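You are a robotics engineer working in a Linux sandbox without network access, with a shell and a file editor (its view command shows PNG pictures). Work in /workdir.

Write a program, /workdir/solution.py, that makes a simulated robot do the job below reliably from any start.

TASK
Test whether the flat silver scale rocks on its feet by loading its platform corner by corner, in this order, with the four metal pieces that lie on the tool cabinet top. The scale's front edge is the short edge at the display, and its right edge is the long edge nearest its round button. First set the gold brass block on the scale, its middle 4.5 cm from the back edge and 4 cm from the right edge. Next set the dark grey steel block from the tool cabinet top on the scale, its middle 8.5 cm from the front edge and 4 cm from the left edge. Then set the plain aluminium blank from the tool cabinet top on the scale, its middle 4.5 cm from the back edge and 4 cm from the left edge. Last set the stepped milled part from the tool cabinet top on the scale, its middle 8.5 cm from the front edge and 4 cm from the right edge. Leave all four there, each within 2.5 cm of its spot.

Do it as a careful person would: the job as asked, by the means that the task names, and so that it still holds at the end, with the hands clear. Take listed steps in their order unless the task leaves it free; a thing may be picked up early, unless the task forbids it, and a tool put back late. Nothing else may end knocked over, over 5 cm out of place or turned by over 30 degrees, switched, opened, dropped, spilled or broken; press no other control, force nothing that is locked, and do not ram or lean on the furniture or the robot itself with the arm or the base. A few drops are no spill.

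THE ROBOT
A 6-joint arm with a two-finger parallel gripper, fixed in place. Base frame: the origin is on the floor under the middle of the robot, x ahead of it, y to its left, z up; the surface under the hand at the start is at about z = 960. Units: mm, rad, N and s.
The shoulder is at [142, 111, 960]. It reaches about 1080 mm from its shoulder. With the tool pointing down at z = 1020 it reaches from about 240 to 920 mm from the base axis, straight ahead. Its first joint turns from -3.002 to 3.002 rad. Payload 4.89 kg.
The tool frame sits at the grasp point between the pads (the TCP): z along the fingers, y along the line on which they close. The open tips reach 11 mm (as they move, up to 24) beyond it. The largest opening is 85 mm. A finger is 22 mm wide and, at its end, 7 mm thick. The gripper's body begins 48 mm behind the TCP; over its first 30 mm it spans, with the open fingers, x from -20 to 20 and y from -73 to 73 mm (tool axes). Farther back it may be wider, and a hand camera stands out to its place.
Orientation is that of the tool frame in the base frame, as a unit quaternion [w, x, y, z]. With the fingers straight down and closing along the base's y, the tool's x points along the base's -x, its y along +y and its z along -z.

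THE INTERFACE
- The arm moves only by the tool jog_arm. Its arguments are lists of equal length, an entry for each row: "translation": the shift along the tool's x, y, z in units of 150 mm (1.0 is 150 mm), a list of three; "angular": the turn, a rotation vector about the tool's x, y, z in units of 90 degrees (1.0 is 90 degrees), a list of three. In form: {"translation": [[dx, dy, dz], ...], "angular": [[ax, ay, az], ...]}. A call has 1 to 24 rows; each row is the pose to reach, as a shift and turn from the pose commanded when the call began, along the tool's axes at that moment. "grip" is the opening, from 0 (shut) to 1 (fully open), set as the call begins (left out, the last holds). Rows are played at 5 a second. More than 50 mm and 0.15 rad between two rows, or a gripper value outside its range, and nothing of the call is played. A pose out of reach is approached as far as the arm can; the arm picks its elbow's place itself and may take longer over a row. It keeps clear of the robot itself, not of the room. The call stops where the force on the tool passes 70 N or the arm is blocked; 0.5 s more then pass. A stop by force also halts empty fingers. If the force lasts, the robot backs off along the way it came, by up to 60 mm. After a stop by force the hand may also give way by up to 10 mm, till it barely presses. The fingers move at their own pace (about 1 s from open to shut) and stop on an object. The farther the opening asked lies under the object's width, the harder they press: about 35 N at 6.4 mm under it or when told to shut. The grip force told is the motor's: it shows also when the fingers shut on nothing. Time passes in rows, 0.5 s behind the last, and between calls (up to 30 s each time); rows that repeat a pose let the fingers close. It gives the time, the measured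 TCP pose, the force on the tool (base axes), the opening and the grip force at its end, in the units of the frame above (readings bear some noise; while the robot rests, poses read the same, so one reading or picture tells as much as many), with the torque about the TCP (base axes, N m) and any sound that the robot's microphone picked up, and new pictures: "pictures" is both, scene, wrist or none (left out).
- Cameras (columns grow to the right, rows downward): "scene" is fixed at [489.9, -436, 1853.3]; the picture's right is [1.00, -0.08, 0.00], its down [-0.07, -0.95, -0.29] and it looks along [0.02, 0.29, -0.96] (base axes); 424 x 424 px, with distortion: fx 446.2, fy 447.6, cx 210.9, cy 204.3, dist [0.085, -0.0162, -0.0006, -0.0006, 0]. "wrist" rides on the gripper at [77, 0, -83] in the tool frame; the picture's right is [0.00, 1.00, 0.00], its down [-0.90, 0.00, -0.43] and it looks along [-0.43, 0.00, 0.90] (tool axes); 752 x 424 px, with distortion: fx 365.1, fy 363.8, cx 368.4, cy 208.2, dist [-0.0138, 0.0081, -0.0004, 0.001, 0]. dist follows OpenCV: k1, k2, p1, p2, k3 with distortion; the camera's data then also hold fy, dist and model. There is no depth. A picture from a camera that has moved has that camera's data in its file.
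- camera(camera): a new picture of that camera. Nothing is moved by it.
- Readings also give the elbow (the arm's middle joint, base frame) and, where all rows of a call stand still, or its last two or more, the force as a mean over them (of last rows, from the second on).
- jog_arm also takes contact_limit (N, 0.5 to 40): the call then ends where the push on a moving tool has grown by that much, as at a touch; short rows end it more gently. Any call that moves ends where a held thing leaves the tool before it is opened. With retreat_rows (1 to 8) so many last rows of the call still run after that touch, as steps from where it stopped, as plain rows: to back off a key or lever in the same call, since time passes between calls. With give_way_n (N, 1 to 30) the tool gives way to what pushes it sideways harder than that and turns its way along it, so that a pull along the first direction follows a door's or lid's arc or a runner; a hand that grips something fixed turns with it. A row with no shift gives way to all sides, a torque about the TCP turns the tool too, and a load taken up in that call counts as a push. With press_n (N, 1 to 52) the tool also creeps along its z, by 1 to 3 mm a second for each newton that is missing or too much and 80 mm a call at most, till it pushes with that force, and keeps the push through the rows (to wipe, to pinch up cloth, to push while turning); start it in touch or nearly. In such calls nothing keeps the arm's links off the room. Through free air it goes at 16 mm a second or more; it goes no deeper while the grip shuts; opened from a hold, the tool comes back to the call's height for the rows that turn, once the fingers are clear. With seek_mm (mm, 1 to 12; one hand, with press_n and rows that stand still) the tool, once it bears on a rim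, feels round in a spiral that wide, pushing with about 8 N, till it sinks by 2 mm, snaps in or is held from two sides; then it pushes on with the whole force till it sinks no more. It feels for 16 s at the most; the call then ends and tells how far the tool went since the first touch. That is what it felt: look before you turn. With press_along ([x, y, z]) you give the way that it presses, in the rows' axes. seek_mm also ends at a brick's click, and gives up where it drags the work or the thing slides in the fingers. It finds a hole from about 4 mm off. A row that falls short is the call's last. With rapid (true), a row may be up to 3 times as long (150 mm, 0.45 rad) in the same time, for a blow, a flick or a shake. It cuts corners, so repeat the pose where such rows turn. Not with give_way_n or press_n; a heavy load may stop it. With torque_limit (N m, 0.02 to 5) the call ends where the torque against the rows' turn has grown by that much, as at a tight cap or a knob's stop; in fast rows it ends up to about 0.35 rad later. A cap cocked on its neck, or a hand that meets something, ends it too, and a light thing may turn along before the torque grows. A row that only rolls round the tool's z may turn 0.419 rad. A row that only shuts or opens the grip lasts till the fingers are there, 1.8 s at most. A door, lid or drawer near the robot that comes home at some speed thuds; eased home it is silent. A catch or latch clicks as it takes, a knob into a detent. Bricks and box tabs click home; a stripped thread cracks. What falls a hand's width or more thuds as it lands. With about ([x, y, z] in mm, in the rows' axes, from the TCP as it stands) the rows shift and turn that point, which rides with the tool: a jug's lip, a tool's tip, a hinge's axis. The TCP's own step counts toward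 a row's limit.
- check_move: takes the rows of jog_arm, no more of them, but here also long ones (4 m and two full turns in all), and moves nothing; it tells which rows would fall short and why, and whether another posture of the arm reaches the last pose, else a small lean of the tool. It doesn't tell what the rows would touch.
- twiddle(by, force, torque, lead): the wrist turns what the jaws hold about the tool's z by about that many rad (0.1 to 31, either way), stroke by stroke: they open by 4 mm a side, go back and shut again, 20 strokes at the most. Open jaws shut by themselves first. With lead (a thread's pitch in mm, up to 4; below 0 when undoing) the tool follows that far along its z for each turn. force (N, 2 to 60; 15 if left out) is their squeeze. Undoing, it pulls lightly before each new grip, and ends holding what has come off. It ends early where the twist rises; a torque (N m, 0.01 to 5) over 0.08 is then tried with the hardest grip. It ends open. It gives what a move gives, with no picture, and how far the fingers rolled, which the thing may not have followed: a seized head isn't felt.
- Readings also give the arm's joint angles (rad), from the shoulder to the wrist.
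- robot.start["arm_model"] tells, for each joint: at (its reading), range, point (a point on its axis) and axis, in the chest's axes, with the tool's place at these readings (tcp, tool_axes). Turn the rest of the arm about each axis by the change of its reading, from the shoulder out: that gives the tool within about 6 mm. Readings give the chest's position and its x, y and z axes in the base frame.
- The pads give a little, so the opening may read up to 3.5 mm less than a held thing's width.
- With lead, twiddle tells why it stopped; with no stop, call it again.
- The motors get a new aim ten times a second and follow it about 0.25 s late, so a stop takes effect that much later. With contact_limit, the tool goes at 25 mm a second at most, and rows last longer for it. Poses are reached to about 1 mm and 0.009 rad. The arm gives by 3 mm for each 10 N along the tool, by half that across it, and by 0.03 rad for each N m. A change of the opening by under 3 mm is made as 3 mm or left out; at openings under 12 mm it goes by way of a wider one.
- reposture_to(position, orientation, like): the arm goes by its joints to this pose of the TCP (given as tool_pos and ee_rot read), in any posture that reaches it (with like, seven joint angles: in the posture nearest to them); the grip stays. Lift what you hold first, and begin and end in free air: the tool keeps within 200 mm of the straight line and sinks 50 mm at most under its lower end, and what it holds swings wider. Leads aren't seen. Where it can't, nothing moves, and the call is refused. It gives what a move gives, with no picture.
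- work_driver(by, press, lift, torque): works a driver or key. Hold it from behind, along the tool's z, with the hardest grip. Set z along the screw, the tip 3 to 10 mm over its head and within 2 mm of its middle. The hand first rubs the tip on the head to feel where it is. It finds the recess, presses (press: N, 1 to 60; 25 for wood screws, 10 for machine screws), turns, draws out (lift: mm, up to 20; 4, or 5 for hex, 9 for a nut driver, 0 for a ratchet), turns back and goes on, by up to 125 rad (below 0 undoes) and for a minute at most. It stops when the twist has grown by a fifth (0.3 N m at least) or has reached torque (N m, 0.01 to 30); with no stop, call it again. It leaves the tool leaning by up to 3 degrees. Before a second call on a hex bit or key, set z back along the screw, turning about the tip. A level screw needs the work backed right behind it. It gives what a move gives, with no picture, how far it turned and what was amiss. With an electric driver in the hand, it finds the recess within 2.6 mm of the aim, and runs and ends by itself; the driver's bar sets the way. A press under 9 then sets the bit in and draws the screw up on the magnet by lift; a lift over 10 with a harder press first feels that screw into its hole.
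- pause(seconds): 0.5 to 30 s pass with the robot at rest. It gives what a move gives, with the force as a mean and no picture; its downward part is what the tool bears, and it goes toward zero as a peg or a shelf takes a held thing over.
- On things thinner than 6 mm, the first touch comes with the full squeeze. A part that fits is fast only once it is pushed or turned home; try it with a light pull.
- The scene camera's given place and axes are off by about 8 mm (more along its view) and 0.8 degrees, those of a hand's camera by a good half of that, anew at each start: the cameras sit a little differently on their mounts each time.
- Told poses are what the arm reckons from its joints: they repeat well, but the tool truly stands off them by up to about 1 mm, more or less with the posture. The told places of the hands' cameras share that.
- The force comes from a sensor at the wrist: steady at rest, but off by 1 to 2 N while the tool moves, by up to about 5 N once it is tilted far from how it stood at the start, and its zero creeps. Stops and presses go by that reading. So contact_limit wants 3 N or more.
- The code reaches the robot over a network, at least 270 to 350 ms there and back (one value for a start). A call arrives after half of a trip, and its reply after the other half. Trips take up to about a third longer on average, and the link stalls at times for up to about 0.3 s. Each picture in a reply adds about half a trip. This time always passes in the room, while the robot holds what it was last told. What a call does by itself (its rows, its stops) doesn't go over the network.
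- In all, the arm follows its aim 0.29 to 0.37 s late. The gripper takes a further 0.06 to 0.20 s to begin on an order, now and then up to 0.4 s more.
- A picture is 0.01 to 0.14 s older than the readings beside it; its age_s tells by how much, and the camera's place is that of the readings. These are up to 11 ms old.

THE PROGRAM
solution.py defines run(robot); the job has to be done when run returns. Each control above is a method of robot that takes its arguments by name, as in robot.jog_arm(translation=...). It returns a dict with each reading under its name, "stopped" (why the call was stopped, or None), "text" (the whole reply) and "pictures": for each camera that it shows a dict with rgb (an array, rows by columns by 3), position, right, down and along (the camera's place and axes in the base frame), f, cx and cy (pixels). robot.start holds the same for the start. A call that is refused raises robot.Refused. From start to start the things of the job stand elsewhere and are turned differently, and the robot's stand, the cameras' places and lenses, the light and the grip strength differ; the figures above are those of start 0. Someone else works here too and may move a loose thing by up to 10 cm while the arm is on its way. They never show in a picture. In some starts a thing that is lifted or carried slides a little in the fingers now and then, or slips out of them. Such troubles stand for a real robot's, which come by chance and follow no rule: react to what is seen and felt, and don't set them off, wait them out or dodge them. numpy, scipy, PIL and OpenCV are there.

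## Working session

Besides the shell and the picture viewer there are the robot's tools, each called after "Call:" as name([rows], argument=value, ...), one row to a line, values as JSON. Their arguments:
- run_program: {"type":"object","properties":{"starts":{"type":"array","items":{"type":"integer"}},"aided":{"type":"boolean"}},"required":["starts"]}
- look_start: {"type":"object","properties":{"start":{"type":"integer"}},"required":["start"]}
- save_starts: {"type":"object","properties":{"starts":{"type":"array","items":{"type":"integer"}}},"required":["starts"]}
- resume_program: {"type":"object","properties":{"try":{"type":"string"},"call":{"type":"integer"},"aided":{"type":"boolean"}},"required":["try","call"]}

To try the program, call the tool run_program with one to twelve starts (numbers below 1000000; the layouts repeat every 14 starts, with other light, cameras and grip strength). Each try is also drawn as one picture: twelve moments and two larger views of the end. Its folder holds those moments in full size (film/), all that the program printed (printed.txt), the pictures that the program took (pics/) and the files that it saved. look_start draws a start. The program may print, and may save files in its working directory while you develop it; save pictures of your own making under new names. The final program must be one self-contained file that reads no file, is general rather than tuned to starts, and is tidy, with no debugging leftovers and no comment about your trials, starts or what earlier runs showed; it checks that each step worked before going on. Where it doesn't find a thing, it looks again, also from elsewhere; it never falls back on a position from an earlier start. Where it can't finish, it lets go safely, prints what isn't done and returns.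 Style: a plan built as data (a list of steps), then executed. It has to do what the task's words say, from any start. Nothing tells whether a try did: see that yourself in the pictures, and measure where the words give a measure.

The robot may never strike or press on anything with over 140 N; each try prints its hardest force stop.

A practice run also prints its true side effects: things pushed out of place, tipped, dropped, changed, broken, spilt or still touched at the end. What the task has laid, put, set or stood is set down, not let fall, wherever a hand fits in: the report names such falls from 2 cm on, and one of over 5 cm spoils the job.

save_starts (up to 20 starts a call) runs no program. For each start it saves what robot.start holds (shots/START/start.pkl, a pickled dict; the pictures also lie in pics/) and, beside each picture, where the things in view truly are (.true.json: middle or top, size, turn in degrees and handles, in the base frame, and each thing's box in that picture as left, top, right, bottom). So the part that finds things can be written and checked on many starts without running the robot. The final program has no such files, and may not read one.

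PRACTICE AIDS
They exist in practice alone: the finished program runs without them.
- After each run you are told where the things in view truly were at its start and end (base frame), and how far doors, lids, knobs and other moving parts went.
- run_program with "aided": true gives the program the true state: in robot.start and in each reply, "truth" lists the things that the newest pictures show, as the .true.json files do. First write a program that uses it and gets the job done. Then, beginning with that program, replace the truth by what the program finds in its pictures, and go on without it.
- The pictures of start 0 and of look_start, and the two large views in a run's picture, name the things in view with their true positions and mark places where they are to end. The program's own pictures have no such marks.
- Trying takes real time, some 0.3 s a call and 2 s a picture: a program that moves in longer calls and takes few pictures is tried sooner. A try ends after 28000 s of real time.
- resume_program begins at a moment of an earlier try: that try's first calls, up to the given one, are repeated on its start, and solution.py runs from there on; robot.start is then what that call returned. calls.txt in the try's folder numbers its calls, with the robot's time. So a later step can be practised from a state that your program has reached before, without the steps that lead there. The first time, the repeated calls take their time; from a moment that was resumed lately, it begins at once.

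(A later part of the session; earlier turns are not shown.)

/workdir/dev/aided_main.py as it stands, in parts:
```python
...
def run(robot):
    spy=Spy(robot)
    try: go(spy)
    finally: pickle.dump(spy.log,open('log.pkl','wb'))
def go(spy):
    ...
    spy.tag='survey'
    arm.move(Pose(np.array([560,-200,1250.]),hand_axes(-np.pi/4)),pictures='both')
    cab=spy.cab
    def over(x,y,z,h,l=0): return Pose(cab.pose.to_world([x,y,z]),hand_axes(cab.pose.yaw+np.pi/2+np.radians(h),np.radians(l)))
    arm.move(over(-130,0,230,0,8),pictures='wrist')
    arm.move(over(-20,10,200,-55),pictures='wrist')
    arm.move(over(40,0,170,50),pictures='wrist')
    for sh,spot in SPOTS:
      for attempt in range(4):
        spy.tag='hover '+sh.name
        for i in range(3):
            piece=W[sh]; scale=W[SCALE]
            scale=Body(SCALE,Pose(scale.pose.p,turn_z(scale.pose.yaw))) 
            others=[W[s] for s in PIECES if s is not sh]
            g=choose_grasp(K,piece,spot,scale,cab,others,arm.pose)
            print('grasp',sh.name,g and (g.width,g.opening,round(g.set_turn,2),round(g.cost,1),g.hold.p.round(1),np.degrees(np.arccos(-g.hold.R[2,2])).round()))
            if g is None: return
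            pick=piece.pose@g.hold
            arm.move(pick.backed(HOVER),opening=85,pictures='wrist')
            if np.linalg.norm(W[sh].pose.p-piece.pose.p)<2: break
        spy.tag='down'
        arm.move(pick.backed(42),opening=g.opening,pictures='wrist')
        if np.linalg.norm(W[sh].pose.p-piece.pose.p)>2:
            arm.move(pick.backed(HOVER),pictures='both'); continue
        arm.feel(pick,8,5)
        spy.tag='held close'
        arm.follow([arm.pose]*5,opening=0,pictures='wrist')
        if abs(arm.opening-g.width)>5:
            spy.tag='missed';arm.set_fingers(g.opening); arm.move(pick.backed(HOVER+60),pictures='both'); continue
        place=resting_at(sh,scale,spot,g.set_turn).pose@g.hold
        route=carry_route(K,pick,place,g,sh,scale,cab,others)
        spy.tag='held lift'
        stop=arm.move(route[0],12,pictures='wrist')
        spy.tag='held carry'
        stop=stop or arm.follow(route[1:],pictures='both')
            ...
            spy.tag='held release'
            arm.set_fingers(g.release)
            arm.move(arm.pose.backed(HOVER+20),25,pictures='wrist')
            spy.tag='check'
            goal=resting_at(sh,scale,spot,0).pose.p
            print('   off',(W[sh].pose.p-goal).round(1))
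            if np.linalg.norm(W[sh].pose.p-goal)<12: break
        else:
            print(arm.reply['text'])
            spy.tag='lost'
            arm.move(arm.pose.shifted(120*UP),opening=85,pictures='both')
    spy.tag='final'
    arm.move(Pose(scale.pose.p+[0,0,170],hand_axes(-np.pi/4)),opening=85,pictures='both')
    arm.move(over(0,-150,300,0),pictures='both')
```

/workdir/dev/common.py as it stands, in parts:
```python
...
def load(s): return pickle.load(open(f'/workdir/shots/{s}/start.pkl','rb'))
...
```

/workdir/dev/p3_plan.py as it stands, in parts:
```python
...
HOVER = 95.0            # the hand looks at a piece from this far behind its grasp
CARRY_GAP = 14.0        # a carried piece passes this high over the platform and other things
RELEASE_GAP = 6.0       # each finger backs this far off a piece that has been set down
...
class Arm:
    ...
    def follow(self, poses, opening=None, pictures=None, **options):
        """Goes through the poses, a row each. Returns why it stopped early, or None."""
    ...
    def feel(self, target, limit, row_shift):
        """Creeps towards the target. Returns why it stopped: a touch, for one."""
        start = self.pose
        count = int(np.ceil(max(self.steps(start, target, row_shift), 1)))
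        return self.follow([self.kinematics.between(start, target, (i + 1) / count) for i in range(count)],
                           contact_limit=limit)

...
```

Call:
run_program(starts=[0,1,5,9], aided=true)

```text
start 0: the program ran to its end; ended at 139 s after 51 calls; force stops 0; side effects: none; picture: runs/003_start0/film.png
truly, at the start (base frame, mm): brass block middle [747.0, -185.0, 972.0], turned 171.0 degrees; parts scale pan top [568.0, -285.0, 978.0], turned 45.0 degrees; steel block middle [680.0, -86.0, 970.0], turned 45.0 degrees; aluminium blank middle [853.0, -53.0, 980.0], turned 45.0 degrees; unchecked part middle [740.0, -22.0, 980.0], turned 45.0 degrees; parts scale middle [580.0, -298.0, 969.0], turned 45.0 degrees; parts scale tare button middle [680.0, -320.0, 979.0], slid to -0.0 (shut 0.0, open 2.0); top tool cabinet drawer middle [579.0, -155.0, 872.0], slid to 0.0 (shut 0.0, open 375.0)
truly, at the end (base frame, mm): brass block middle [565.0, -220.0, 990.0], turned -135.0 degrees; parts scale pan top [568.0, -285.0, 978.0], turned 45.0 degrees; steel block middle [565.0, -348.0, 988.0], turned 45.0 degrees; aluminium blank middle [503.0, -284.0, 998.0], turned 45.0 degrees; unchecked part middle [629.0, -286.0, 998.0], turned 45.0 degrees; parts scale middle [580.0, -298.0, 969.0], turned 45.0 degrees; parts scale tare button middle [680.0, -320.0, 979.0], slid to -0.0 (shut 0.0, open 2.0); top tool cabinet drawer middle [579.0, -155.0, 872.0], slid to 0.0 (shut 0.0, open 375.0)
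truly, parts that move: parts scale tare button slides from 0 (shut) to 2 (open) mm: -0 at the start, -0 to -0 on the way, -0 at the end; top tool cabinet drawer slides from 0 (shut) to 375 (open) mm: 0 at the start, 0 to 0 on the way, 0 at the end
 34.4  
31 held lift jog_arm t 86.5 [852.5, -53.0, 1015.4] F [-0.6, -0.4, -4.7] w 49.9 34.6  
32 held carry jog_arm t 92.1 [462.4, -191.1, 1016.5] F [-0.2, -0.6, -4.4] w 49.9 34.8  
33 held carry jog_arm t 94.2 [502.9, -284.5, 1014.9] F [-0.6, -0.1, -3.5] w 49.9 34.7  
   in hand [([503.0, -285.0, 1010.0], 45.0, 0)] [ 502.9 -284.5 1010.5]
34 held set pause t 95.9 [502.8, -284.4, 1015.0] F [-0.7, 0.2, -3.6] w 49.9 34.2  
35 held set jog_arm t 98.8 [502.4, -283.7, 1003.0] F [-0.8, -0.2, -1.9] w 49.9 34.4 STOP stopped in row 10: the force on the tool changed by as much as was asked; the commanded pose now lies on the row's line, as far along as the tool got 
   touch at [0.2 0.2 0.6]
36 held set pause t 100.2 [502.4, -283.7, 1003.0] F [-1.1, -0.1, -2.5] w 49.9 34.4  
37 held release jog_arm t 102.1 [502.4, -283.7, 1003.0] F [-1.0, -0.2, 0.8] w 62.4 0.1  
38 held release jog_arm t 104.4 [502.1, -283.4, 1118.2] F [-0.5, -0.3, -0.1] w 62.4 0.1  
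   off [ 0.8 -0.1  0. ]
grasp stepped milled part (np.float64(27.0), np.float64(49.0), 0.0, np.float64(0.5), array([ 0. ,  0. , 21.2]), np.float64(0.0))
39 hover stepped milled part jog_arm t 108.7 [741.7, -22.7, 1096.5] F [-0.9, -0.6, 0.5] w 85.1 0.0  
40 down jog_arm t 110.6 [739.7, -23.1, 1043.7] F [-0.3, -0.2, 0.8] w 49.3 0.1  
41 down jog_arm t 113.5 [740.1, -21.2, 1000.8] F [-0.3, -0.2, 0.9] w 49.3 0.0  
42 held close jog_arm t 116.0 [740.2, -21.2, 1001.1] F [-0.5, 0.1, 1.4] w 28.2 34.9  
43 held lift jog_arm t 118.6 [739.9, -22.3, 1032.8] F [-0.9, -0.3, -2.0] w 28.2 34.7  
44 held carry jog_arm t 123.0 [629.6, -283.8, 1033.6] F [-0.7, -0.2, -1.2] w 28.2 35.0  
   in hand [([629.0, -286.0, 1012.0], 45.0, 0)] [ 629.6 -283.9 1012.4]
45 held set pause t 124.7 [629.8, -283.5, 1033.5] F [-0.8, 0.0, -1.6] w 28.2 34.9  
46 held set jog_arm t 127.8 [629.7, -284.1, 1019.3] F [-1.1, 0.0, -1.2] w 28.2 34.8 STOP stopped in row 11: the force on the tool changed by as much as was asked; the commanded pose now lies on the row's line, as far along as the tool got 
   touch at [ 0.2 -0.2  0.6]
47 held set pause t 129.2 [629.9, -284.1, 1019.4] F [-0.5, 0.3, 0.7] w 28.2 34.9  
48 held release jog_arm t 130.9 [629.9, -284.1, 1019.4] F [-0.1, -0.3, 0.6] w 39.0 0.1  
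49 held release jog_arm t 133.2 [629.5, -284.8, 1133.9] F [-0.8, 0.0, 0.2] w 39.0 0.1  
   off [-0.5 -2.1  0.5]
50 final jog_arm t 135.1 [580.5, -297.6, 1139.0] F [0.5, 0.0, 0.6] w 85.1 0.0  
51 final jog_arm t 138.1 [545.0, -120.5, 1260.1] F [-0.9, -0.6, 0.1] w 85.1 0.1

start 1: the program ran to its end; ended at 144 s after 54 calls; force stops 0; side effects: none; picture: runs/003_start1/film.png
truly, at the start (base frame, mm): brass block middle [768.0, -234.0, 972.0], turned 55.0 degrees; parts scale pan top [572.0, -360.0, 978.0], turned 45.0 degrees; steel block middle [695.0, -188.0, 970.0], turned 41.0 degrees; aluminium blank middle [918.0, -260.0, 980.0], turned 45.0 degrees; unchecked part middle [776.0, -103.0, 980.0], turned 45.0 degrees
truly, at the end (base frame, mm): brass block middle [571.0, -295.0, 990.0], turned 44.0 degrees; parts scale pan top [572.0, -360.0, 978.0], turned 45.0 degrees; steel block middle [571.0, -422.0, 988.0], turned 45.0 degrees; aluminium blank middle [506.0, -358.0, 998.0], turned 45.0 degrees; unchecked part middle [633.0, -360.0, 998.0], turned 45.0 degrees; parts scale middle [585.0, -373.0, 969.0], turned 45.0 degrees; parts scale tare button middle [684.0, -395.0, 979.0], slid to -0.0 (shut 0.0, open 2.0); top tool cabinet drawer middle [579.0, -226.0, 872.0], slid to 0.0 (shut 0.0, open 375.0)
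truly, parts that move: parts scale tare button slides from 0 (shut) to 2 (open) mm: -0 at the start, -0 to -0 on the way, -0 at the end; top tool cabinet drawer slides from 0 (shut) to 375 (open) mm: 0 at the start, 0 to 0 on the way, 0 at the end
, 2.1] w 50.0 28.7  
34 held lift jog_arm t 92.0 [917.4, -258.8, 1018.7] F [0.0, 1.0, -3.7] w 50.0 28.8  
35 held carry jog_arm t 97.6 [492.4, -234.2, 1021.1] F [-0.1, 1.1, -3.9] w 50.0 28.6  
36 held carry jog_arm t 100.2 [504.9, -357.0, 1020.4] F [-2.0, 1.7, 2.9] w 50.0 28.8  
   in hand [([505.0, -358.0, 1002.0], 45.0, 5)] [ 506.2 -358.3 1013.3]
37 held set pause t 101.8 [504.9, -357.0, 1020.4] F [-1.2, 0.6, 3.2] w 50.0 28.5  
38 held set jog_arm t 104.0 [505.8, -357.8, 1016.0] F [-0.4, 0.4, -1.6] w 50.0 28.0 STOP stopped in row 6: the force on the tool changed by as much as was asked; the commanded pose now lies on the row's line, as far along as the tool got 
   touch at [-0.1 -0.3 10.9]
39 held set pause t 105.3 [505.8, -357.7, 1016.1] F [-0.8, 1.2, -3.0] w 50.0 28.8  
40 held release jog_arm t 107.2 [505.8, -357.7, 1016.1] F [-0.5, 0.5, 0.1] w 62.5 0.0  
41 held release jog_arm t 109.6 [465.0, -316.3, 1115.6] F [-0.1, 1.4, 0.5] w 62.8 0.0  
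   off [-1.2  0.9  0. ]
grasp stepped milled part (np.float64(27.0), np.float64(49.0), 0.0, np.float64(0.5), array([ 0. ,  0. , 21.2]), np.float64(0.0))
42 hover stepped milled part jog_arm t 114.2 [776.5, -103.2, 1097.2] F [-0.1, 0.5, 0.6] w 85.1 0.0  
43 down jog_arm t 116.2 [775.8, -103.1, 1043.3] F [-0.2, 0.9, 0.0] w 49.1 0.0  
44 down jog_arm t 119.2 [775.8, -103.7, 1000.7] F [0.8, 1.2, 0.4] w 49.1 0.0  
45 held close jog_arm t 121.7 [775.8, -103.7, 1001.1] F [1.1, 1.0, 0.6] w 28.1 28.2  
46 held lift jog_arm t 124.3 [776.2, -102.3, 1032.8] F [0.7, 0.9, -2.2] w 28.1 29.1  
47 held carry jog_arm t 128.6 [634.7, -359.0, 1031.6] F [0.8, 0.9, -1.8] w 28.1 28.9  
   in hand [([633.0, -360.0, 1010.0], 45.0, 1)] [ 634.7 -358.9 1010.4]
48 held set pause t 130.3 [634.7, -359.3, 1031.2] F [0.7, 0.4, -1.8] w 28.1 28.9  
49 held set jog_arm t 133.3 [635.1, -359.0, 1019.4] F [0.2, 0.9, -1.2] w 28.1 28.6 STOP stopped in row 10: the force on the tool changed by as much as was asked; the commanded pose now lies on the row's line, as far along as the tool got 
   touch at [ 0.6 -0.1  0.7]
50 held set pause t 134.6 [635.2, -359.1, 1019.6] F [0.3, 1.0, -1.3] w 28.1 28.6  
51 held release jog_arm t 136.4 [634.4, -359.7, 1019.4] F [-0.1, 0.4, 0.3] w 39.6 0.0  
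52 held release jog_arm t 138.8 [634.1, -359.3, 1134.7] F [0.0, 0.5, 0.6] w 39.6 0.1  
   off [-1.5 -1.1  0.5]
53 final jog_arm t 140.8 [584.9, -373.6, 1138.0] F [0.3, 0.7, -0.3] w 85.1 0.2  
54 final jog_arm t 143.7 [544.5, -191.4, 1260.4] F [0.6, 0.7, -0.8] w 85.1 0.0

start 5: the program ran to its end; ended at 162 s after 58 calls; force stops 0; side effects: none; picture: runs/003_start5/film.png
truly, at the start (base frame, mm): brass block middle [796.0, -221.0, 972.0], turned -5.0 degrees; parts scale pan top [612.0, -330.0, 978.0], turned 45.0 degrees; steel block middle [732.0, -149.0, 970.0], turned 85.0 degrees; aluminium blank middle [969.0, -152.0, 980.0], turned 45.0 degrees; unchecked part middle [787.0, -73.0, 980.0], turned 45.0 degrees; parts scale middle [625.0, -342.0, 969.0], turned 45.0 degrees; parts scale tare button middle [725.0, -364.0, 979.0], slid to -0.0 (shut 0.0, open 2.0); top tool cabinet drawer middle [615.0, -190.0, 872.0], slid to 0.0 (shut 0.0, open 375.0)
truly, at the end (base frame, mm): brass block middle [611.0, -264.0, 990.0], turned 45.0 degrees; parts scale pan top [612.0, -330.0, 978.0], turned 45.0 degrees; steel block middle [611.0, -391.0, 988.0], turned 45.0 degrees; aluminium blank middle [548.0, -328.0, 998.0], turned 45.0 degrees; unchecked part middle [673.0, -329.0, 998.0], turned 45.0 degrees; parts scale middle [625.0, -342.0, 969.0], turned 45.0 degrees; parts scale tare button middle [725.0, -364.0, 979.0], slid to -0.0 (shut 0.0, open 2.0); top tool cabinet drawer middle [615.0, -190.0, 872.0], slid to 0.0 (shut 0.0, open 375.0)
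truly, parts that move: parts scale tare button slides from 0 (shut) to 2 (open) mm: -0 at the start, -0 to -0 on the way, -0 at the end; top tool cabinet drawer slides from 0 (shut) to 375 (open) mm: 0 at the start, 0 to 0 on the way, 0 at the end
.9 23.4  
38 held lift jog_arm t 107.6 [968.2, -151.7, 1018.2] F [-1.2, 0.4, -5.1] w 49.9 23.9  
39 held carry jog_arm t 113.3 [536.3, -199.6, 1018.6] F [-0.5, 0.4, -4.5] w 49.9 24.0  
40 held carry jog_arm t 116.1 [546.0, -327.4, 1018.1] F [-1.2, 0.3, -5.0] w 49.9 24.3  
   in hand [([547.0, -328.0, 1011.0], 45.0, 0)] [ 546.8 -328.2 1011.4]
41 held set pause t 117.8 [545.9, -327.4, 1018.1] F [-1.1, 0.5, -4.7] w 49.9 23.5  
42 held set jog_arm t 120.8 [546.4, -326.9, 1005.2] F [-0.6, 0.0, -2.5] w 49.9 24.0 STOP stopped in row 10: the force on the tool changed by as much as was asked; the commanded pose now lies on the row's line, as far along as the tool got 
   touch at [0.  0.1 0.5]
43 held set pause t 122.2 [546.5, -326.9, 1005.2] F [-1.1, 0.7, -3.0] w 49.9 24.0  
44 held release jog_arm t 124.3 [546.5, -327.0, 1005.2] F [-1.2, 0.1, 0.1] w 62.8 0.0  
45 held release jog_arm t 126.8 [520.7, -302.0, 1114.4] F [-0.7, -0.2, -0.8] w 62.8 0.0  
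   off [ 0.8 -0.1  0. ]
grasp stepped milled part (np.float64(27.0), np.float64(49.0), 0.0, np.float64(0.5), array([ 0. ,  0. , 21.2]), np.float64(0.0))
46 hover stepped milled part jog_arm t 131.2 [787.6, -72.1, 1095.6] F [-0.8, -0.4, 0.1] w 85.0 0.1  
47 down jog_arm t 133.2 [786.9, -73.5, 1042.9] F [-0.2, 0.1, 0.4] w 49.1 0.0  
48 down jog_arm t 136.4 [786.8, -72.7, 1001.5] F [-0.3, -0.6, 0.4] w 49.1 0.1  
49 held close jog_arm t 139.0 [786.9, -72.7, 1001.8] F [-0.2, -0.6, 0.4] w 28.1 24.2  
50 held lift jog_arm t 141.8 [787.0, -73.2, 1032.2] F [-0.5, -0.3, -2.1] w 28.1 24.2  
51 held carry jog_arm t 146.2 [673.9, -327.6, 1033.4] F [-0.3, 0.1, -2.4] w 28.1 23.5  
   in hand [([673.0, -329.0, 1006.0], 45.0, 0)] [ 674.  -327.7 1012.2]
52 held set pause t 148.0 [673.9, -327.4, 1033.4] F [-0.2, 0.3, -2.1] w 28.1 23.8  
53 held set jog_arm t 150.6 [674.0, -327.6, 1024.8] F [0.3, -0.5, 0.4] w 28.1 24.0 STOP stopped in row 9: the force on the tool changed by as much as was asked; the commanded pose now lies on the row's line, as far along as the tool got 
   touch at [-0.5  0.3  6.1]
54 held set pause t 152.0 [673.9, -327.6, 1024.8] F [0.1, 0.0, 0.1] w 28.1 24.0  
55 held release jog_arm t 154.1 [673.9, -327.6, 1024.8] F [-0.2, -0.3, 0.2] w 39.8 0.0  
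56 held release jog_arm t 156.5 [674.0, -327.4, 1139.2] F [-0.2, -0.1, -0.6] w 39.8 0.2  
   off [-1.5 -1.1  0.5]
57 final jog_arm t 158.5 [624.7, -341.3, 1139.3] F [0.4, 0.0, 0.0] w 85.0 0.1  
58 final jog_arm t 161.6 [581.3, -156.6, 1261.2] F [0.0, -0.5, -0.9] w 85.0 0.0

start 9: the program ran to its end; ended at 187 s after 71 calls; force stops 0; side effects: none; picture: runs/003_start9/film.png
truly, at the start (base frame, mm): brass block middle [754.0, -218.0, 972.0], turned -26.0 degrees; parts scale pan top [506.0, -294.0, 978.0], turned 45.0 degrees; steel block middle [658.0, -128.0, 970.0], turned -80.0 degrees; aluminium blank middle [823.0, -71.0, 980.0], turned 45.0 degrees; unchecked part middle [721.0, -65.0, 980.0], turned 45.0 degrees; top tool cabinet drawer middle [544.0, -190.0, 872.0], slid to 0.0 (shut 0.0, open 375.0); parts scale middle [519.0, -307.0, 969.0], turned 45.0 degrees; parts scale tare button middle [619.0, -329.0, 979.0], slid to -0.0 (shut 0.0, open 2.0)
truly, at the end (base frame, mm): brass block middle [505.0, -228.0, 990.0], turned -135.0 degrees; parts scale pan top [506.0, -294.0, 978.0], turned 45.0 degrees; steel block middle [505.0, -356.0, 988.0], turned -135.0 degrees; aluminium blank middle [441.0, -292.0, 998.0], turned 45.0 degrees; unchecked part middle [567.0, -295.0, 998.0], turned 45.0 degrees; parts scale middle [519.0, -307.0, 969.0], turned 45.0 degrees; parts scale tare button middle [619.0, -329.0, 979.0], slid to -0.0 (shut 0.0, open 2.0); top tool cabinet drawer middle [544.0, -190.0, 872.0], slid to 0.0 (shut 0.0, open 375.0)
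truly, parts that move: top tool cabinet drawer slides from 0 (shut) to 375 (open) mm: 0 at the start, 0 to 0 on the way, 0 at the end; parts scale tare button slides from 0 (shut) to 2 (open) mm: -0 at the start, -0 to -0 on the way, -0 at the end
 held lift jog_arm t 135.1 [823.2, -70.7, 1029.6] F [-0.3, 0.3, -5.2] w 50.0 35.7  
52 held carry jog_arm t 140.6 [450.6, -148.6, 1030.1] F [0.8, -0.5, -4.9] w 50.0 35.8  
53 held carry jog_arm t 143.3 [441.6, -293.0, 1029.9] F [0.2, -0.2, -5.4] w 50.0 35.2  
   in hand [([441.0, -293.0, 1012.0], 45.0, 0)] [ 441.6 -293.  1012. ]
54 held set pause t 145.0 [441.4, -292.9, 1030.0] F [0.0, -0.1, -5.3] w 50.0 35.2  
55 held set jog_arm t 148.0 [441.8, -293.1, 1016.1] F [0.0, -0.6, -3.4] w 50.0 35.0 STOP stopped in row 11: the force on the tool changed by as much as was asked; the commanded pose now lies on the row's line, as far along as the tool got 
   touch at [ 0.6 -0.2  0.2]
56 held set pause t 149.3 [441.9, -293.1, 1016.1] F [-0.1, -0.4, -3.7] w 50.0 35.0  
57 held release jog_arm t 151.2 [441.5, -292.2, 1016.2] F [0.4, -0.4, -0.6] w 62.3 0.0  
58 held release jog_arm t 153.6 [441.6, -292.2, 1131.0] F [0.8, 0.2, -1.1] w 62.3 0.0  
   off [-0.2  0.9  0. ]
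grasp stepped milled part (np.float64(27.0), np.float64(49.0), 0.0, np.float64(0.5), array([ 0. ,  0. , 21.2]), np.float64(0.0))
59 hover stepped milled part jog_arm t 158.3 [720.2, -64.1, 1095.2] F [-0.4, -1.0, -0.5] w 85.0 0.1  
60 down jog_arm t 160.2 [720.5, -65.3, 1043.3] F [0.6, -0.3, -0.6] w 49.3 0.1  
61 down jog_arm t 163.2 [721.3, -65.3, 1001.9] F [-0.1, -0.2, -0.2] w 49.3 0.1  
62 held close jog_arm t 165.5 [721.3, -65.1, 1001.7] F [0.2, 0.3, -0.1] w 28.0 35.5  
63 held lift jog_arm t 168.1 [720.7, -64.5, 1032.4] F [0.8, -0.6, -2.3] w 28.0 35.9  
64 held carry jog_arm t 172.3 [569.3, -293.2, 1032.0] F [0.5, -0.4, -3.4] w 28.0 35.8  
   in hand [([568.0, -295.0, 1010.0], 45.0, 0)] [ 569.4 -293.2 1010.8]
65 held set pause t 173.9 [569.4, -293.2, 1032.3] F [0.6, 0.0, -3.3] w 28.0 35.6  
66 held set jog_arm t 176.7 [568.7, -293.2, 1019.8] F [-0.3, -1.0, -2.3] w 28.0 36.3 STOP stopped in row 10: the force on the tool changed by as much as was asked; the commanded pose now lies on the row's line, as far along as the tool got 
   touch at [ 0.2 -0.3  1.1]
67 held set pause t 178.1 [568.7, -293.2, 1020.1] F [-0.4, -1.1, -2.4] w 28.0 35.8  
68 held release jog_arm t 179.8 [568.8, -293.1, 1020.1] F [-0.2, -0.6, -0.4] w 39.2 0.0  
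69 held release jog_arm t 182.2 [568.6, -293.1, 1134.3] F [-0.1, -1.2, -1.3] w 39.2 0.0  
   off [-1.5 -2.1  0.5]
70 final jog_arm t 184.1 [519.1, -306.6, 1139.3] F [0.9, -0.6, -1.6] w 85.0 0.1  
71 final jog_arm t 186.8 [508.9, -156.3, 1259.9] F [-0.2, -0.6, -1.0] w 85.0 0.1
```

```bash
cd /workdir; for s in 0 1 5 9; do echo == $s; grep -E "moved|in hand|touch at|lost|missed|sound|STOP" runs/003_start$s/printed.txt | grep -v "held set" | cut -c1-260; done; sed -n 5,42p runs/003_start9/printed.txt | cut -c1-130
```

```text
== 0
   in hand [([565.0, -220.0, 1005.0], -136.0, 0)] [ 565.7 -219.9 1004.3]
   touch at [ 0.   0.2 -0.7]
   in hand [([565.0, -348.0, 1001.0], 45.0, 0)] [ 566.  -348.1 1001.3]
   touch at [ 0.3 -0.3  0.2]
   in hand [([503.0, -285.0, 1010.0], 45.0, 0)] [ 502.9 -284.5 1010.5]
   touch at [0.2 0.2 0.6]
   in hand [([629.0, -286.0, 1012.0], 45.0, 0)] [ 629.6 -283.9 1012.4]
   touch at [ 0.2 -0.2  0.6]
== 1
   moved {'name': 'brass block', 'centre': [822.0, -202.0, 972.0], 'size': [50.0, 60.0, 25.0], 'yaw': 54.0, 'tilt': 0, 'foot_top_z': [960.0, 985.0]}
   in hand [([571.0, -293.0, 1004.0], 44.0, 0)] [ 570.8 -293.5 1004. ]
   touch at [-0.6  0.  -0.4]
   in hand [([570.0, -422.0, 1002.0], 45.0, 0)] [ 570.5 -422.7 1002.3]
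   touch at [-0.1  0.1  0.1]
   in hand [([505.0, -358.0, 1002.0], 45.0, 5)] [ 506.2 -358.3 1013.3]
   touch at [-0.1 -0.3 10.9]
   in hand [([633.0, -360.0, 1010.0], 45.0, 1)] [ 634.7 -358.9 1010.4]
   touch at [ 0.6 -0.1  0.7]
== 5
   in hand [([611.0, -264.0, 1007.0], 45.0, 0)] [ 610.7 -264.3 1005.6]
   touch at [-0.5  0.  -1.1]
21 held carry jog_arm t 60.9 [714.8, -270.5, 1016.3] F [-0.8, 0.1, -0.2] w 0.0 12.6 STOP stopped in row 7: the held thing left the tool; the commanded pose is now the measured one 
22 lost jog_arm t 63.3 [714.6, -270.2, 1136.2] F [-0.5, 0.0, -0.6] w 84.6 0.2  
   in hand [([610.0, -390.0, 1002.0], 45.0, 0)] [ 610.6 -390.9 1002.2]
   touch at [-0.2 -0.3 -0.1]
   in hand [([547.0, -328.0, 1011.0], 45.0, 0)] [ 546.8 -328.2 1011.4]
   touch at [0.  0.1 0.5]
   in hand [([673.0, -329.0, 1006.0], 45.0, 0)] [ 674.  -327.7 1012.2]
   touch at [-0.5  0.3  6.1]
== 9
   in hand [([505.0, -229.0, 1005.0], -135.0, 0)] [ 505.1 -229.4 1004.7]
   touch at [0.  0.5 0.2]
22 held carry jog_arm t 61.5 [589.0, -269.7, 1017.4] F [0.7, -0.6, -1.4] w 14.7 1.1 STOP stopped in row 9: the held thing left the tool; the commanded pose is now the measured one 
23 lost jog_arm t 63.8 [589.0, -269.7, 1137.5] F [0.1, -0.7, -1.0] w 85.0 0.1  
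28 held lift jog_arm t 76.8 [632.7, -209.4, 1015.9] F [1.0, -0.4, -0.9] w 39.5 0.0 STOP stopped in row 5: the held thing left the tool; the commanded pose is now the measured one 
29 lost jog_arm t 78.9 [632.7, -209.4, 1135.7] F [0.3, -0.3, -0.8] w 85.0 0.1  
34 held lift jog_arm t 91.5 [633.3, -210.9, 1016.5] F [-0.1, -0.2, -1.4] w 38.8 0.8 STOP stopped in row 5: the held thing left the tool; the commanded pose is now the measured one 
35 lost jog_arm t 93.6 [633.0, -210.7, 1136.2] F [-0.3, -0.6, -1.7] w 85.0 0.1  
   in hand [([505.0, -356.0, 1003.0], -135.0, 1)] [ 505.7 -356.3 1003.2]
   touch at [ 0.1 -0.   0.2]
   in hand [([441.0, -293.0, 1012.0], 45.0, 0)] [ 441.6 -293.  1012. ]
   touch at [ 0.6 -0.2  0.2]
   in hand [([568.0, -295.0, 1010.0], 45.0, 0)] [ 569.4 -293.2 1010.8]
   touch at [ 0.2 -0.3  1.1]
4 survey jog_arm t 12.8 [587.9, -290.8, 1130.6] F [0.4, 0.1, -0.9] w 85.0 0.1  
grasp brass block (np.float64(50.0), np.float64(72.0), 3.14, np.float64(0.5), array([ 0. ,  0. , 11.9]), np.float64(0.0))
5 hover brass block jog_arm t 17.4 [754.1, -217.5, 1077.1] F [-0.1, -0.9, -1.0] w 85.0 0.1  
6 down jog_arm t 19.3 [754.2, -217.7, 1025.8] F [0.6, -0.2, -0.8] w 72.4 0.1  
7 down jog_arm t 22.2 [754.2, -217.5, 984.2] F [0.7, -0.2, 0.4] w 72.4 0.2  
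8 held close jog_arm t 24.5 [754.3, -217.6, 984.5] F [-0.7, 0.5, 2.2] w 50.0 35.8  
9 held lift jog_arm t 27.2 [753.8, -218.2, 1016.0] F [-0.5, -0.7, -7.5] w 50.0 35.6  
10 held carry jog_arm t 32.7 [551.2, -224.5, 1016.4] F [1.2, -0.4, -7.3] w 50.0 35.4  
11 held carry jog_arm t 34.8 [505.1, -229.4, 1016.6] F [0.6, -0.4, -6.3] w 50.0 35.0  
   in hand [([505.0, -229.0, 1005.0], -135.0, 0)] [ 505.1 -229.4 1004.7]
12 held set pause t 36.5 [505.2, -229.4, 1016.6] F [0.4, -0.1, -6.3] w 50.0 35.3  
13 held set jog_arm t 39.6 [504.9, -228.7, 1002.6] F [0.5, -0.6, -5.6] w 50.0 35.5 STOP stopped in row 11: the force on the tool c
   touch at [0.  0.5 0.2]
14 held set pause t 40.9 [505.1, -228.8, 1002.7] F [0.3, -0.5, -6.3] w 50.0 35.5  
15 held release jog_arm t 42.9 [505.2, -228.7, 1002.7] F [0.0, 0.4, -0.5] w 62.3 0.0  
16 held release jog_arm t 45.2 [504.5, -228.1, 1117.6] F [0.5, -0.4, -1.6] w 62.3 0.0  
   off [ 0.1  1.2 -0.5]
grasp steel block (np.float64(50.0), np.float64(72.0), 3.14, np.float64(4.5), array([ 0. ,  0. , 14.4]), np.float64(0.0))
17 hover steel block jog_arm t 48.9 [658.9, -128.4, 1079.6] F [-0.4, -0.4, -0.6] w 85.0 0.0  
18 down jog_arm t 50.8 [657.8, -128.4, 1027.2] F [-0.1, -0.1, -0.4] w 72.4 0.0  
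19 down jog_arm t 53.7 [657.9, -128.4, 983.7] F [0.0, -0.6, -0.8] w 72.4 0.1  
20 held close jog_arm t 56.3 [657.8, -128.3, 983.9] F [-1.7, -0.3, 0.0] w 50.0 35.5  
21 held lift jog_arm t 58.8 [658.5, -127.3, 1016.0] F [0.7, -0.8, -6.4] w 50.0 34.9  
22 held carry jog_arm t 61.5 [589.0, -269.7, 1017.4] F [0.7, -0.6, -1.4] w 14.7 1.1 STOP stopped in row 9: the held thing left the
t: 61.5
tool_pos: [589.0, -269.7, 1017.4]
ee_rot: [0.0, 0.253, 0.968, 0.001]
contact_force: [0.7, -0.6, -1.4]
moment: [0.1, 0.1, 0.0]
grip_width: 14.7
grasp_force: 1.1
joint angles: [-0.7, 0.244, 0.0, 1.618, 1.864, 1.569, -0.19]
elbow: [142.9, -60.9, 1371.9]
joints allow a turn about the tool's z of: [3.142, -2.793]
chest position: [-0.2, 0.2, 960.0]
chest axes: [[1.0, 0.0, 0.0], [0.0, 1.0, 0.0], [0.0, 0.0, 1.0]]
stopped in row 9: the held thing left the tool; the commanded pose is now the measured one
23 lost jog_arm t 63.8 [589.0, -269.7, 1137.5] F [0.1, -0.7, -1.0] w 85.0 0.1  
```

```bash
cd /workdir; python3 -c "
import pickle,cv2,numpy as np
for s,idx in ((9,range(20,42)),(5,range(20,26)),(1,range(3,9))):
    L=pickle.load(open(f'runs/003_start{s}/log.pkl','rb'))
    for i in idx:
        l=L[i]
        t=[(t['centre'],t['yaw'],t['tilt']) for t in l.get('truth',[]) if t['name']==('steel block' if s!=1 else 'brass block')]
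        print(s,i,l['tag'],l['t'],l['tool_pos'],l['grip_width'],t)
L=pickle.load(open(f'runs/003_start9/log.pkl','rb'))
g=lambda i:(255*(L[i]['pictures']['wrist']['rgb']/255.)**.75).astype(np.uint8)
im=np.vstack([np.hstack([g(23),g(24),g(27)]),np.hstack([g(53),g(58),g(70)])])
cv2.imwrite('dev/o.png',cv2.resize(im,None,fx=.75,fy=.75,interpolation=cv2.INTER_AREA)[...,::-1])
"
```

```text
9 20 held close 56.3 [657.8, -128.3, 983.9] 50.0 [([658.0, -128.0, 970.0], -80.0, 0)]
9 21 held lift 58.8 [658.5, -127.3, 1016.0] 50.0 [([659.0, -127.0, 1002.0], -80.0, 1)]
9 22 held carry 61.5 [589.0, -269.7, 1017.4] 14.7 [([632.0, -210.0, 970.0], -101.0, 0)]
9 23 lost 63.8 [589.0, -269.7, 1137.5] 85.0 [([632.0, -210.0, 970.0], -101.0, 0)]
9 24 hover steel block 66.7 [632.0, -209.9, 1079.0] 85.0 [([632.0, -210.0, 970.0], -101.0, 0)]
9 25 down 68.6 [632.1, -210.1, 1026.5] 72.4 [([632.0, -210.0, 970.0], -101.0, 0)]
9 26 down 71.6 [631.9, -210.2, 984.7] 72.4 [([632.0, -210.0, 970.0], -101.0, 0)]
9 27 held close 74.1 [631.8, -210.2, 984.9] 50.0 [([632.0, -210.0, 970.0], -101.0, 0)]
9 28 held lift 76.8 [632.7, -209.4, 1015.9] 39.5 [([633.0, -211.0, 970.0], -103.0, 0)]
9 29 lost 78.9 [632.7, -209.4, 1135.7] 85.0 [([633.0, -211.0, 970.0], -103.0, 0)]
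9 30 hover steel block 81.5 [632.8, -211.0, 1079.8] 85.0 [([633.0, -211.0, 970.0], -103.0, 0)]
9 31 down 83.4 [632.9, -210.9, 1026.5] 72.4 [([633.0, -211.0, 970.0], -103.0, 0)]
9 32 down 86.4 [632.9, -211.1, 984.1] 72.4 [([633.0, -211.0, 970.0], -103.0, 0)]
9 33 held close 88.9 [632.8, -211.1, 984.3] 50.0 [([633.0, -211.0, 970.0], -103.0, 0)]
9 34 held lift 91.5 [633.3, -210.9, 1016.5] 38.8 [([632.0, -217.0, 970.0], -102.0, 0)]
9 35 lost 93.6 [633.0, -210.7, 1136.2] 85.0 [([632.0, -217.0, 970.0], -102.0, 0)]
9 36 hover steel block 96.2 [631.8, -216.9, 1079.5] 85.0 [([632.0, -217.0, 970.0], -102.0, 0)]
9 37 down 98.1 [632.7, -217.7, 1026.3] 72.4 [([632.0, -217.0, 970.0], -102.0, 0)]
9 38 down 101.0 [632.3, -216.9, 984.0] 72.4 [([632.0, -217.0, 970.0], -102.0, 0)]
9 39 held close 103.6 [632.3, -216.9, 984.4] 50.0 [([632.0, -217.0, 970.0], -102.0, 0)]
9 40 held lift 106.2 [631.3, -217.2, 1015.8] 50.0 [([631.0, -217.0, 1002.0], -102.0, 0)]
9 41 held carry 109.5 [505.8, -356.2, 1017.6] 50.0 [([505.0, -356.0, 1003.0], -135.0, 1)]
5 20 held lift 58.2 [732.1, -149.1, 1016.1] 49.9 [([732.0, -149.0, 1002.0], 85.0, 0)]
5 21 held carry 60.9 [714.8, -270.5, 1016.3] 0.0 [([722.0, -198.0, 970.0], 88.0, 0)]
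5 22 lost 63.3 [714.6, -270.2, 1136.2] 84.6 [([722.0, -198.0, 970.0], 88.0, 0)]
5 23 hover steel block 66.5 [721.5, -198.5, 1079.9] 84.6 [([722.0, -198.0, 970.0], 88.0, 0)]
5 24 down 68.5 [722.5, -198.2, 1026.0] 72.2 [([722.0, -198.0, 970.0], 88.0, 0)]
5 25 down 71.7 [722.1, -198.0, 984.2] 72.2 [([722.0, -198.0, 970.0], 88.0, 0)]
1 3 survey 8.5 [672.0, -290.2, 1160.5] 85.1 [([768.0, -234.0, 972.0], 55.0, 0)]
1 4 survey 13.1 [622.2, -326.3, 1130.1] 85.1 [([768.0, -234.0, 972.0], 55.0, 0)]
1 5 hover brass block 16.8 [768.1, -232.9, 1078.7] 85.1 [([768.0, -234.0, 972.0], 55.0, 0)]
1 6 down 18.7 [767.5, -234.8, 1026.0] 72.4 [([822.0, -202.0, 972.0], 54.0, 0)]
1 7 down 20.7 [767.7, -234.3, 1078.5] 72.4 [([822.0, -202.0, 972.0], 54.0, 0)]
1 8 hover brass block 23.6 [821.6, -201.5, 1079.3] 85.1 [([822.0, -202.0, 972.0], 54.0, 0)]
```

View /workdir/dev/o.png

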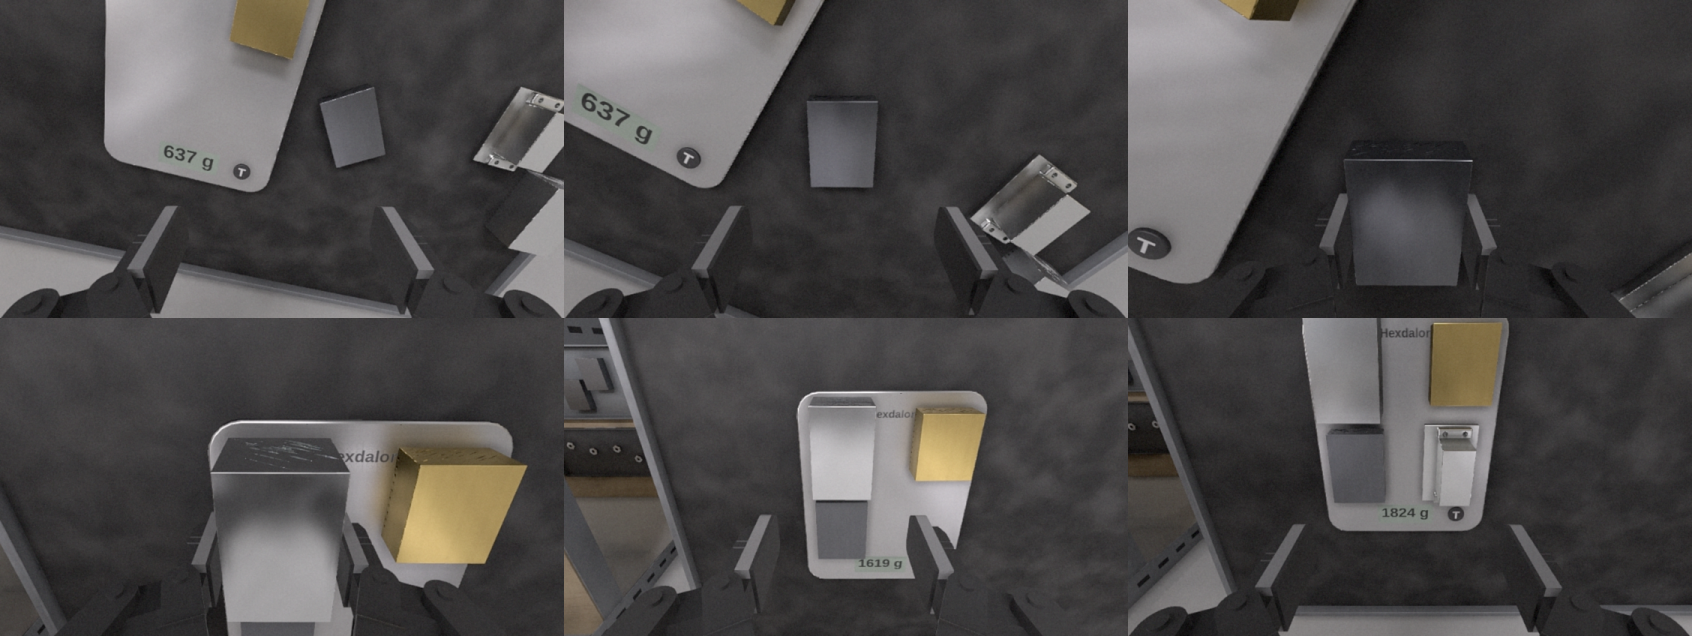

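```bash
cd /workdir/dev; python3 - <<'E'
s=open('aided_main.py').read()
s=s.replace("import pickle\n","import pickle,builtins\nLOG=[]\ndef print(*a): LOG.append(' '.join(map(str,a)))\n")
s=s.replace("    finally: pickle","    finally: open('log.txt','w').write('\\n'.join(LOG)); pickle")
s=s.replace("range(4)","range(9)").replace("        arm.feel(pick,8,5)\n","        arm.feel(pick,8,5); arm.follow([arm.pose],pictures='wrist')\n").replace("opening=0,pictures='wrist')","opening=0)")
s=s.replace("            print(arm.reply['text'])\n","")
open('aided_main.py','w').write(s)
E
sed -i 's/^CARRY_GAP = 14.0/CARRY_GAP = 22.0/' p3_plan.py; cat p1_model.py p3_plan.py aided_main.py > ../solution.py
```

```text
(no output)
```

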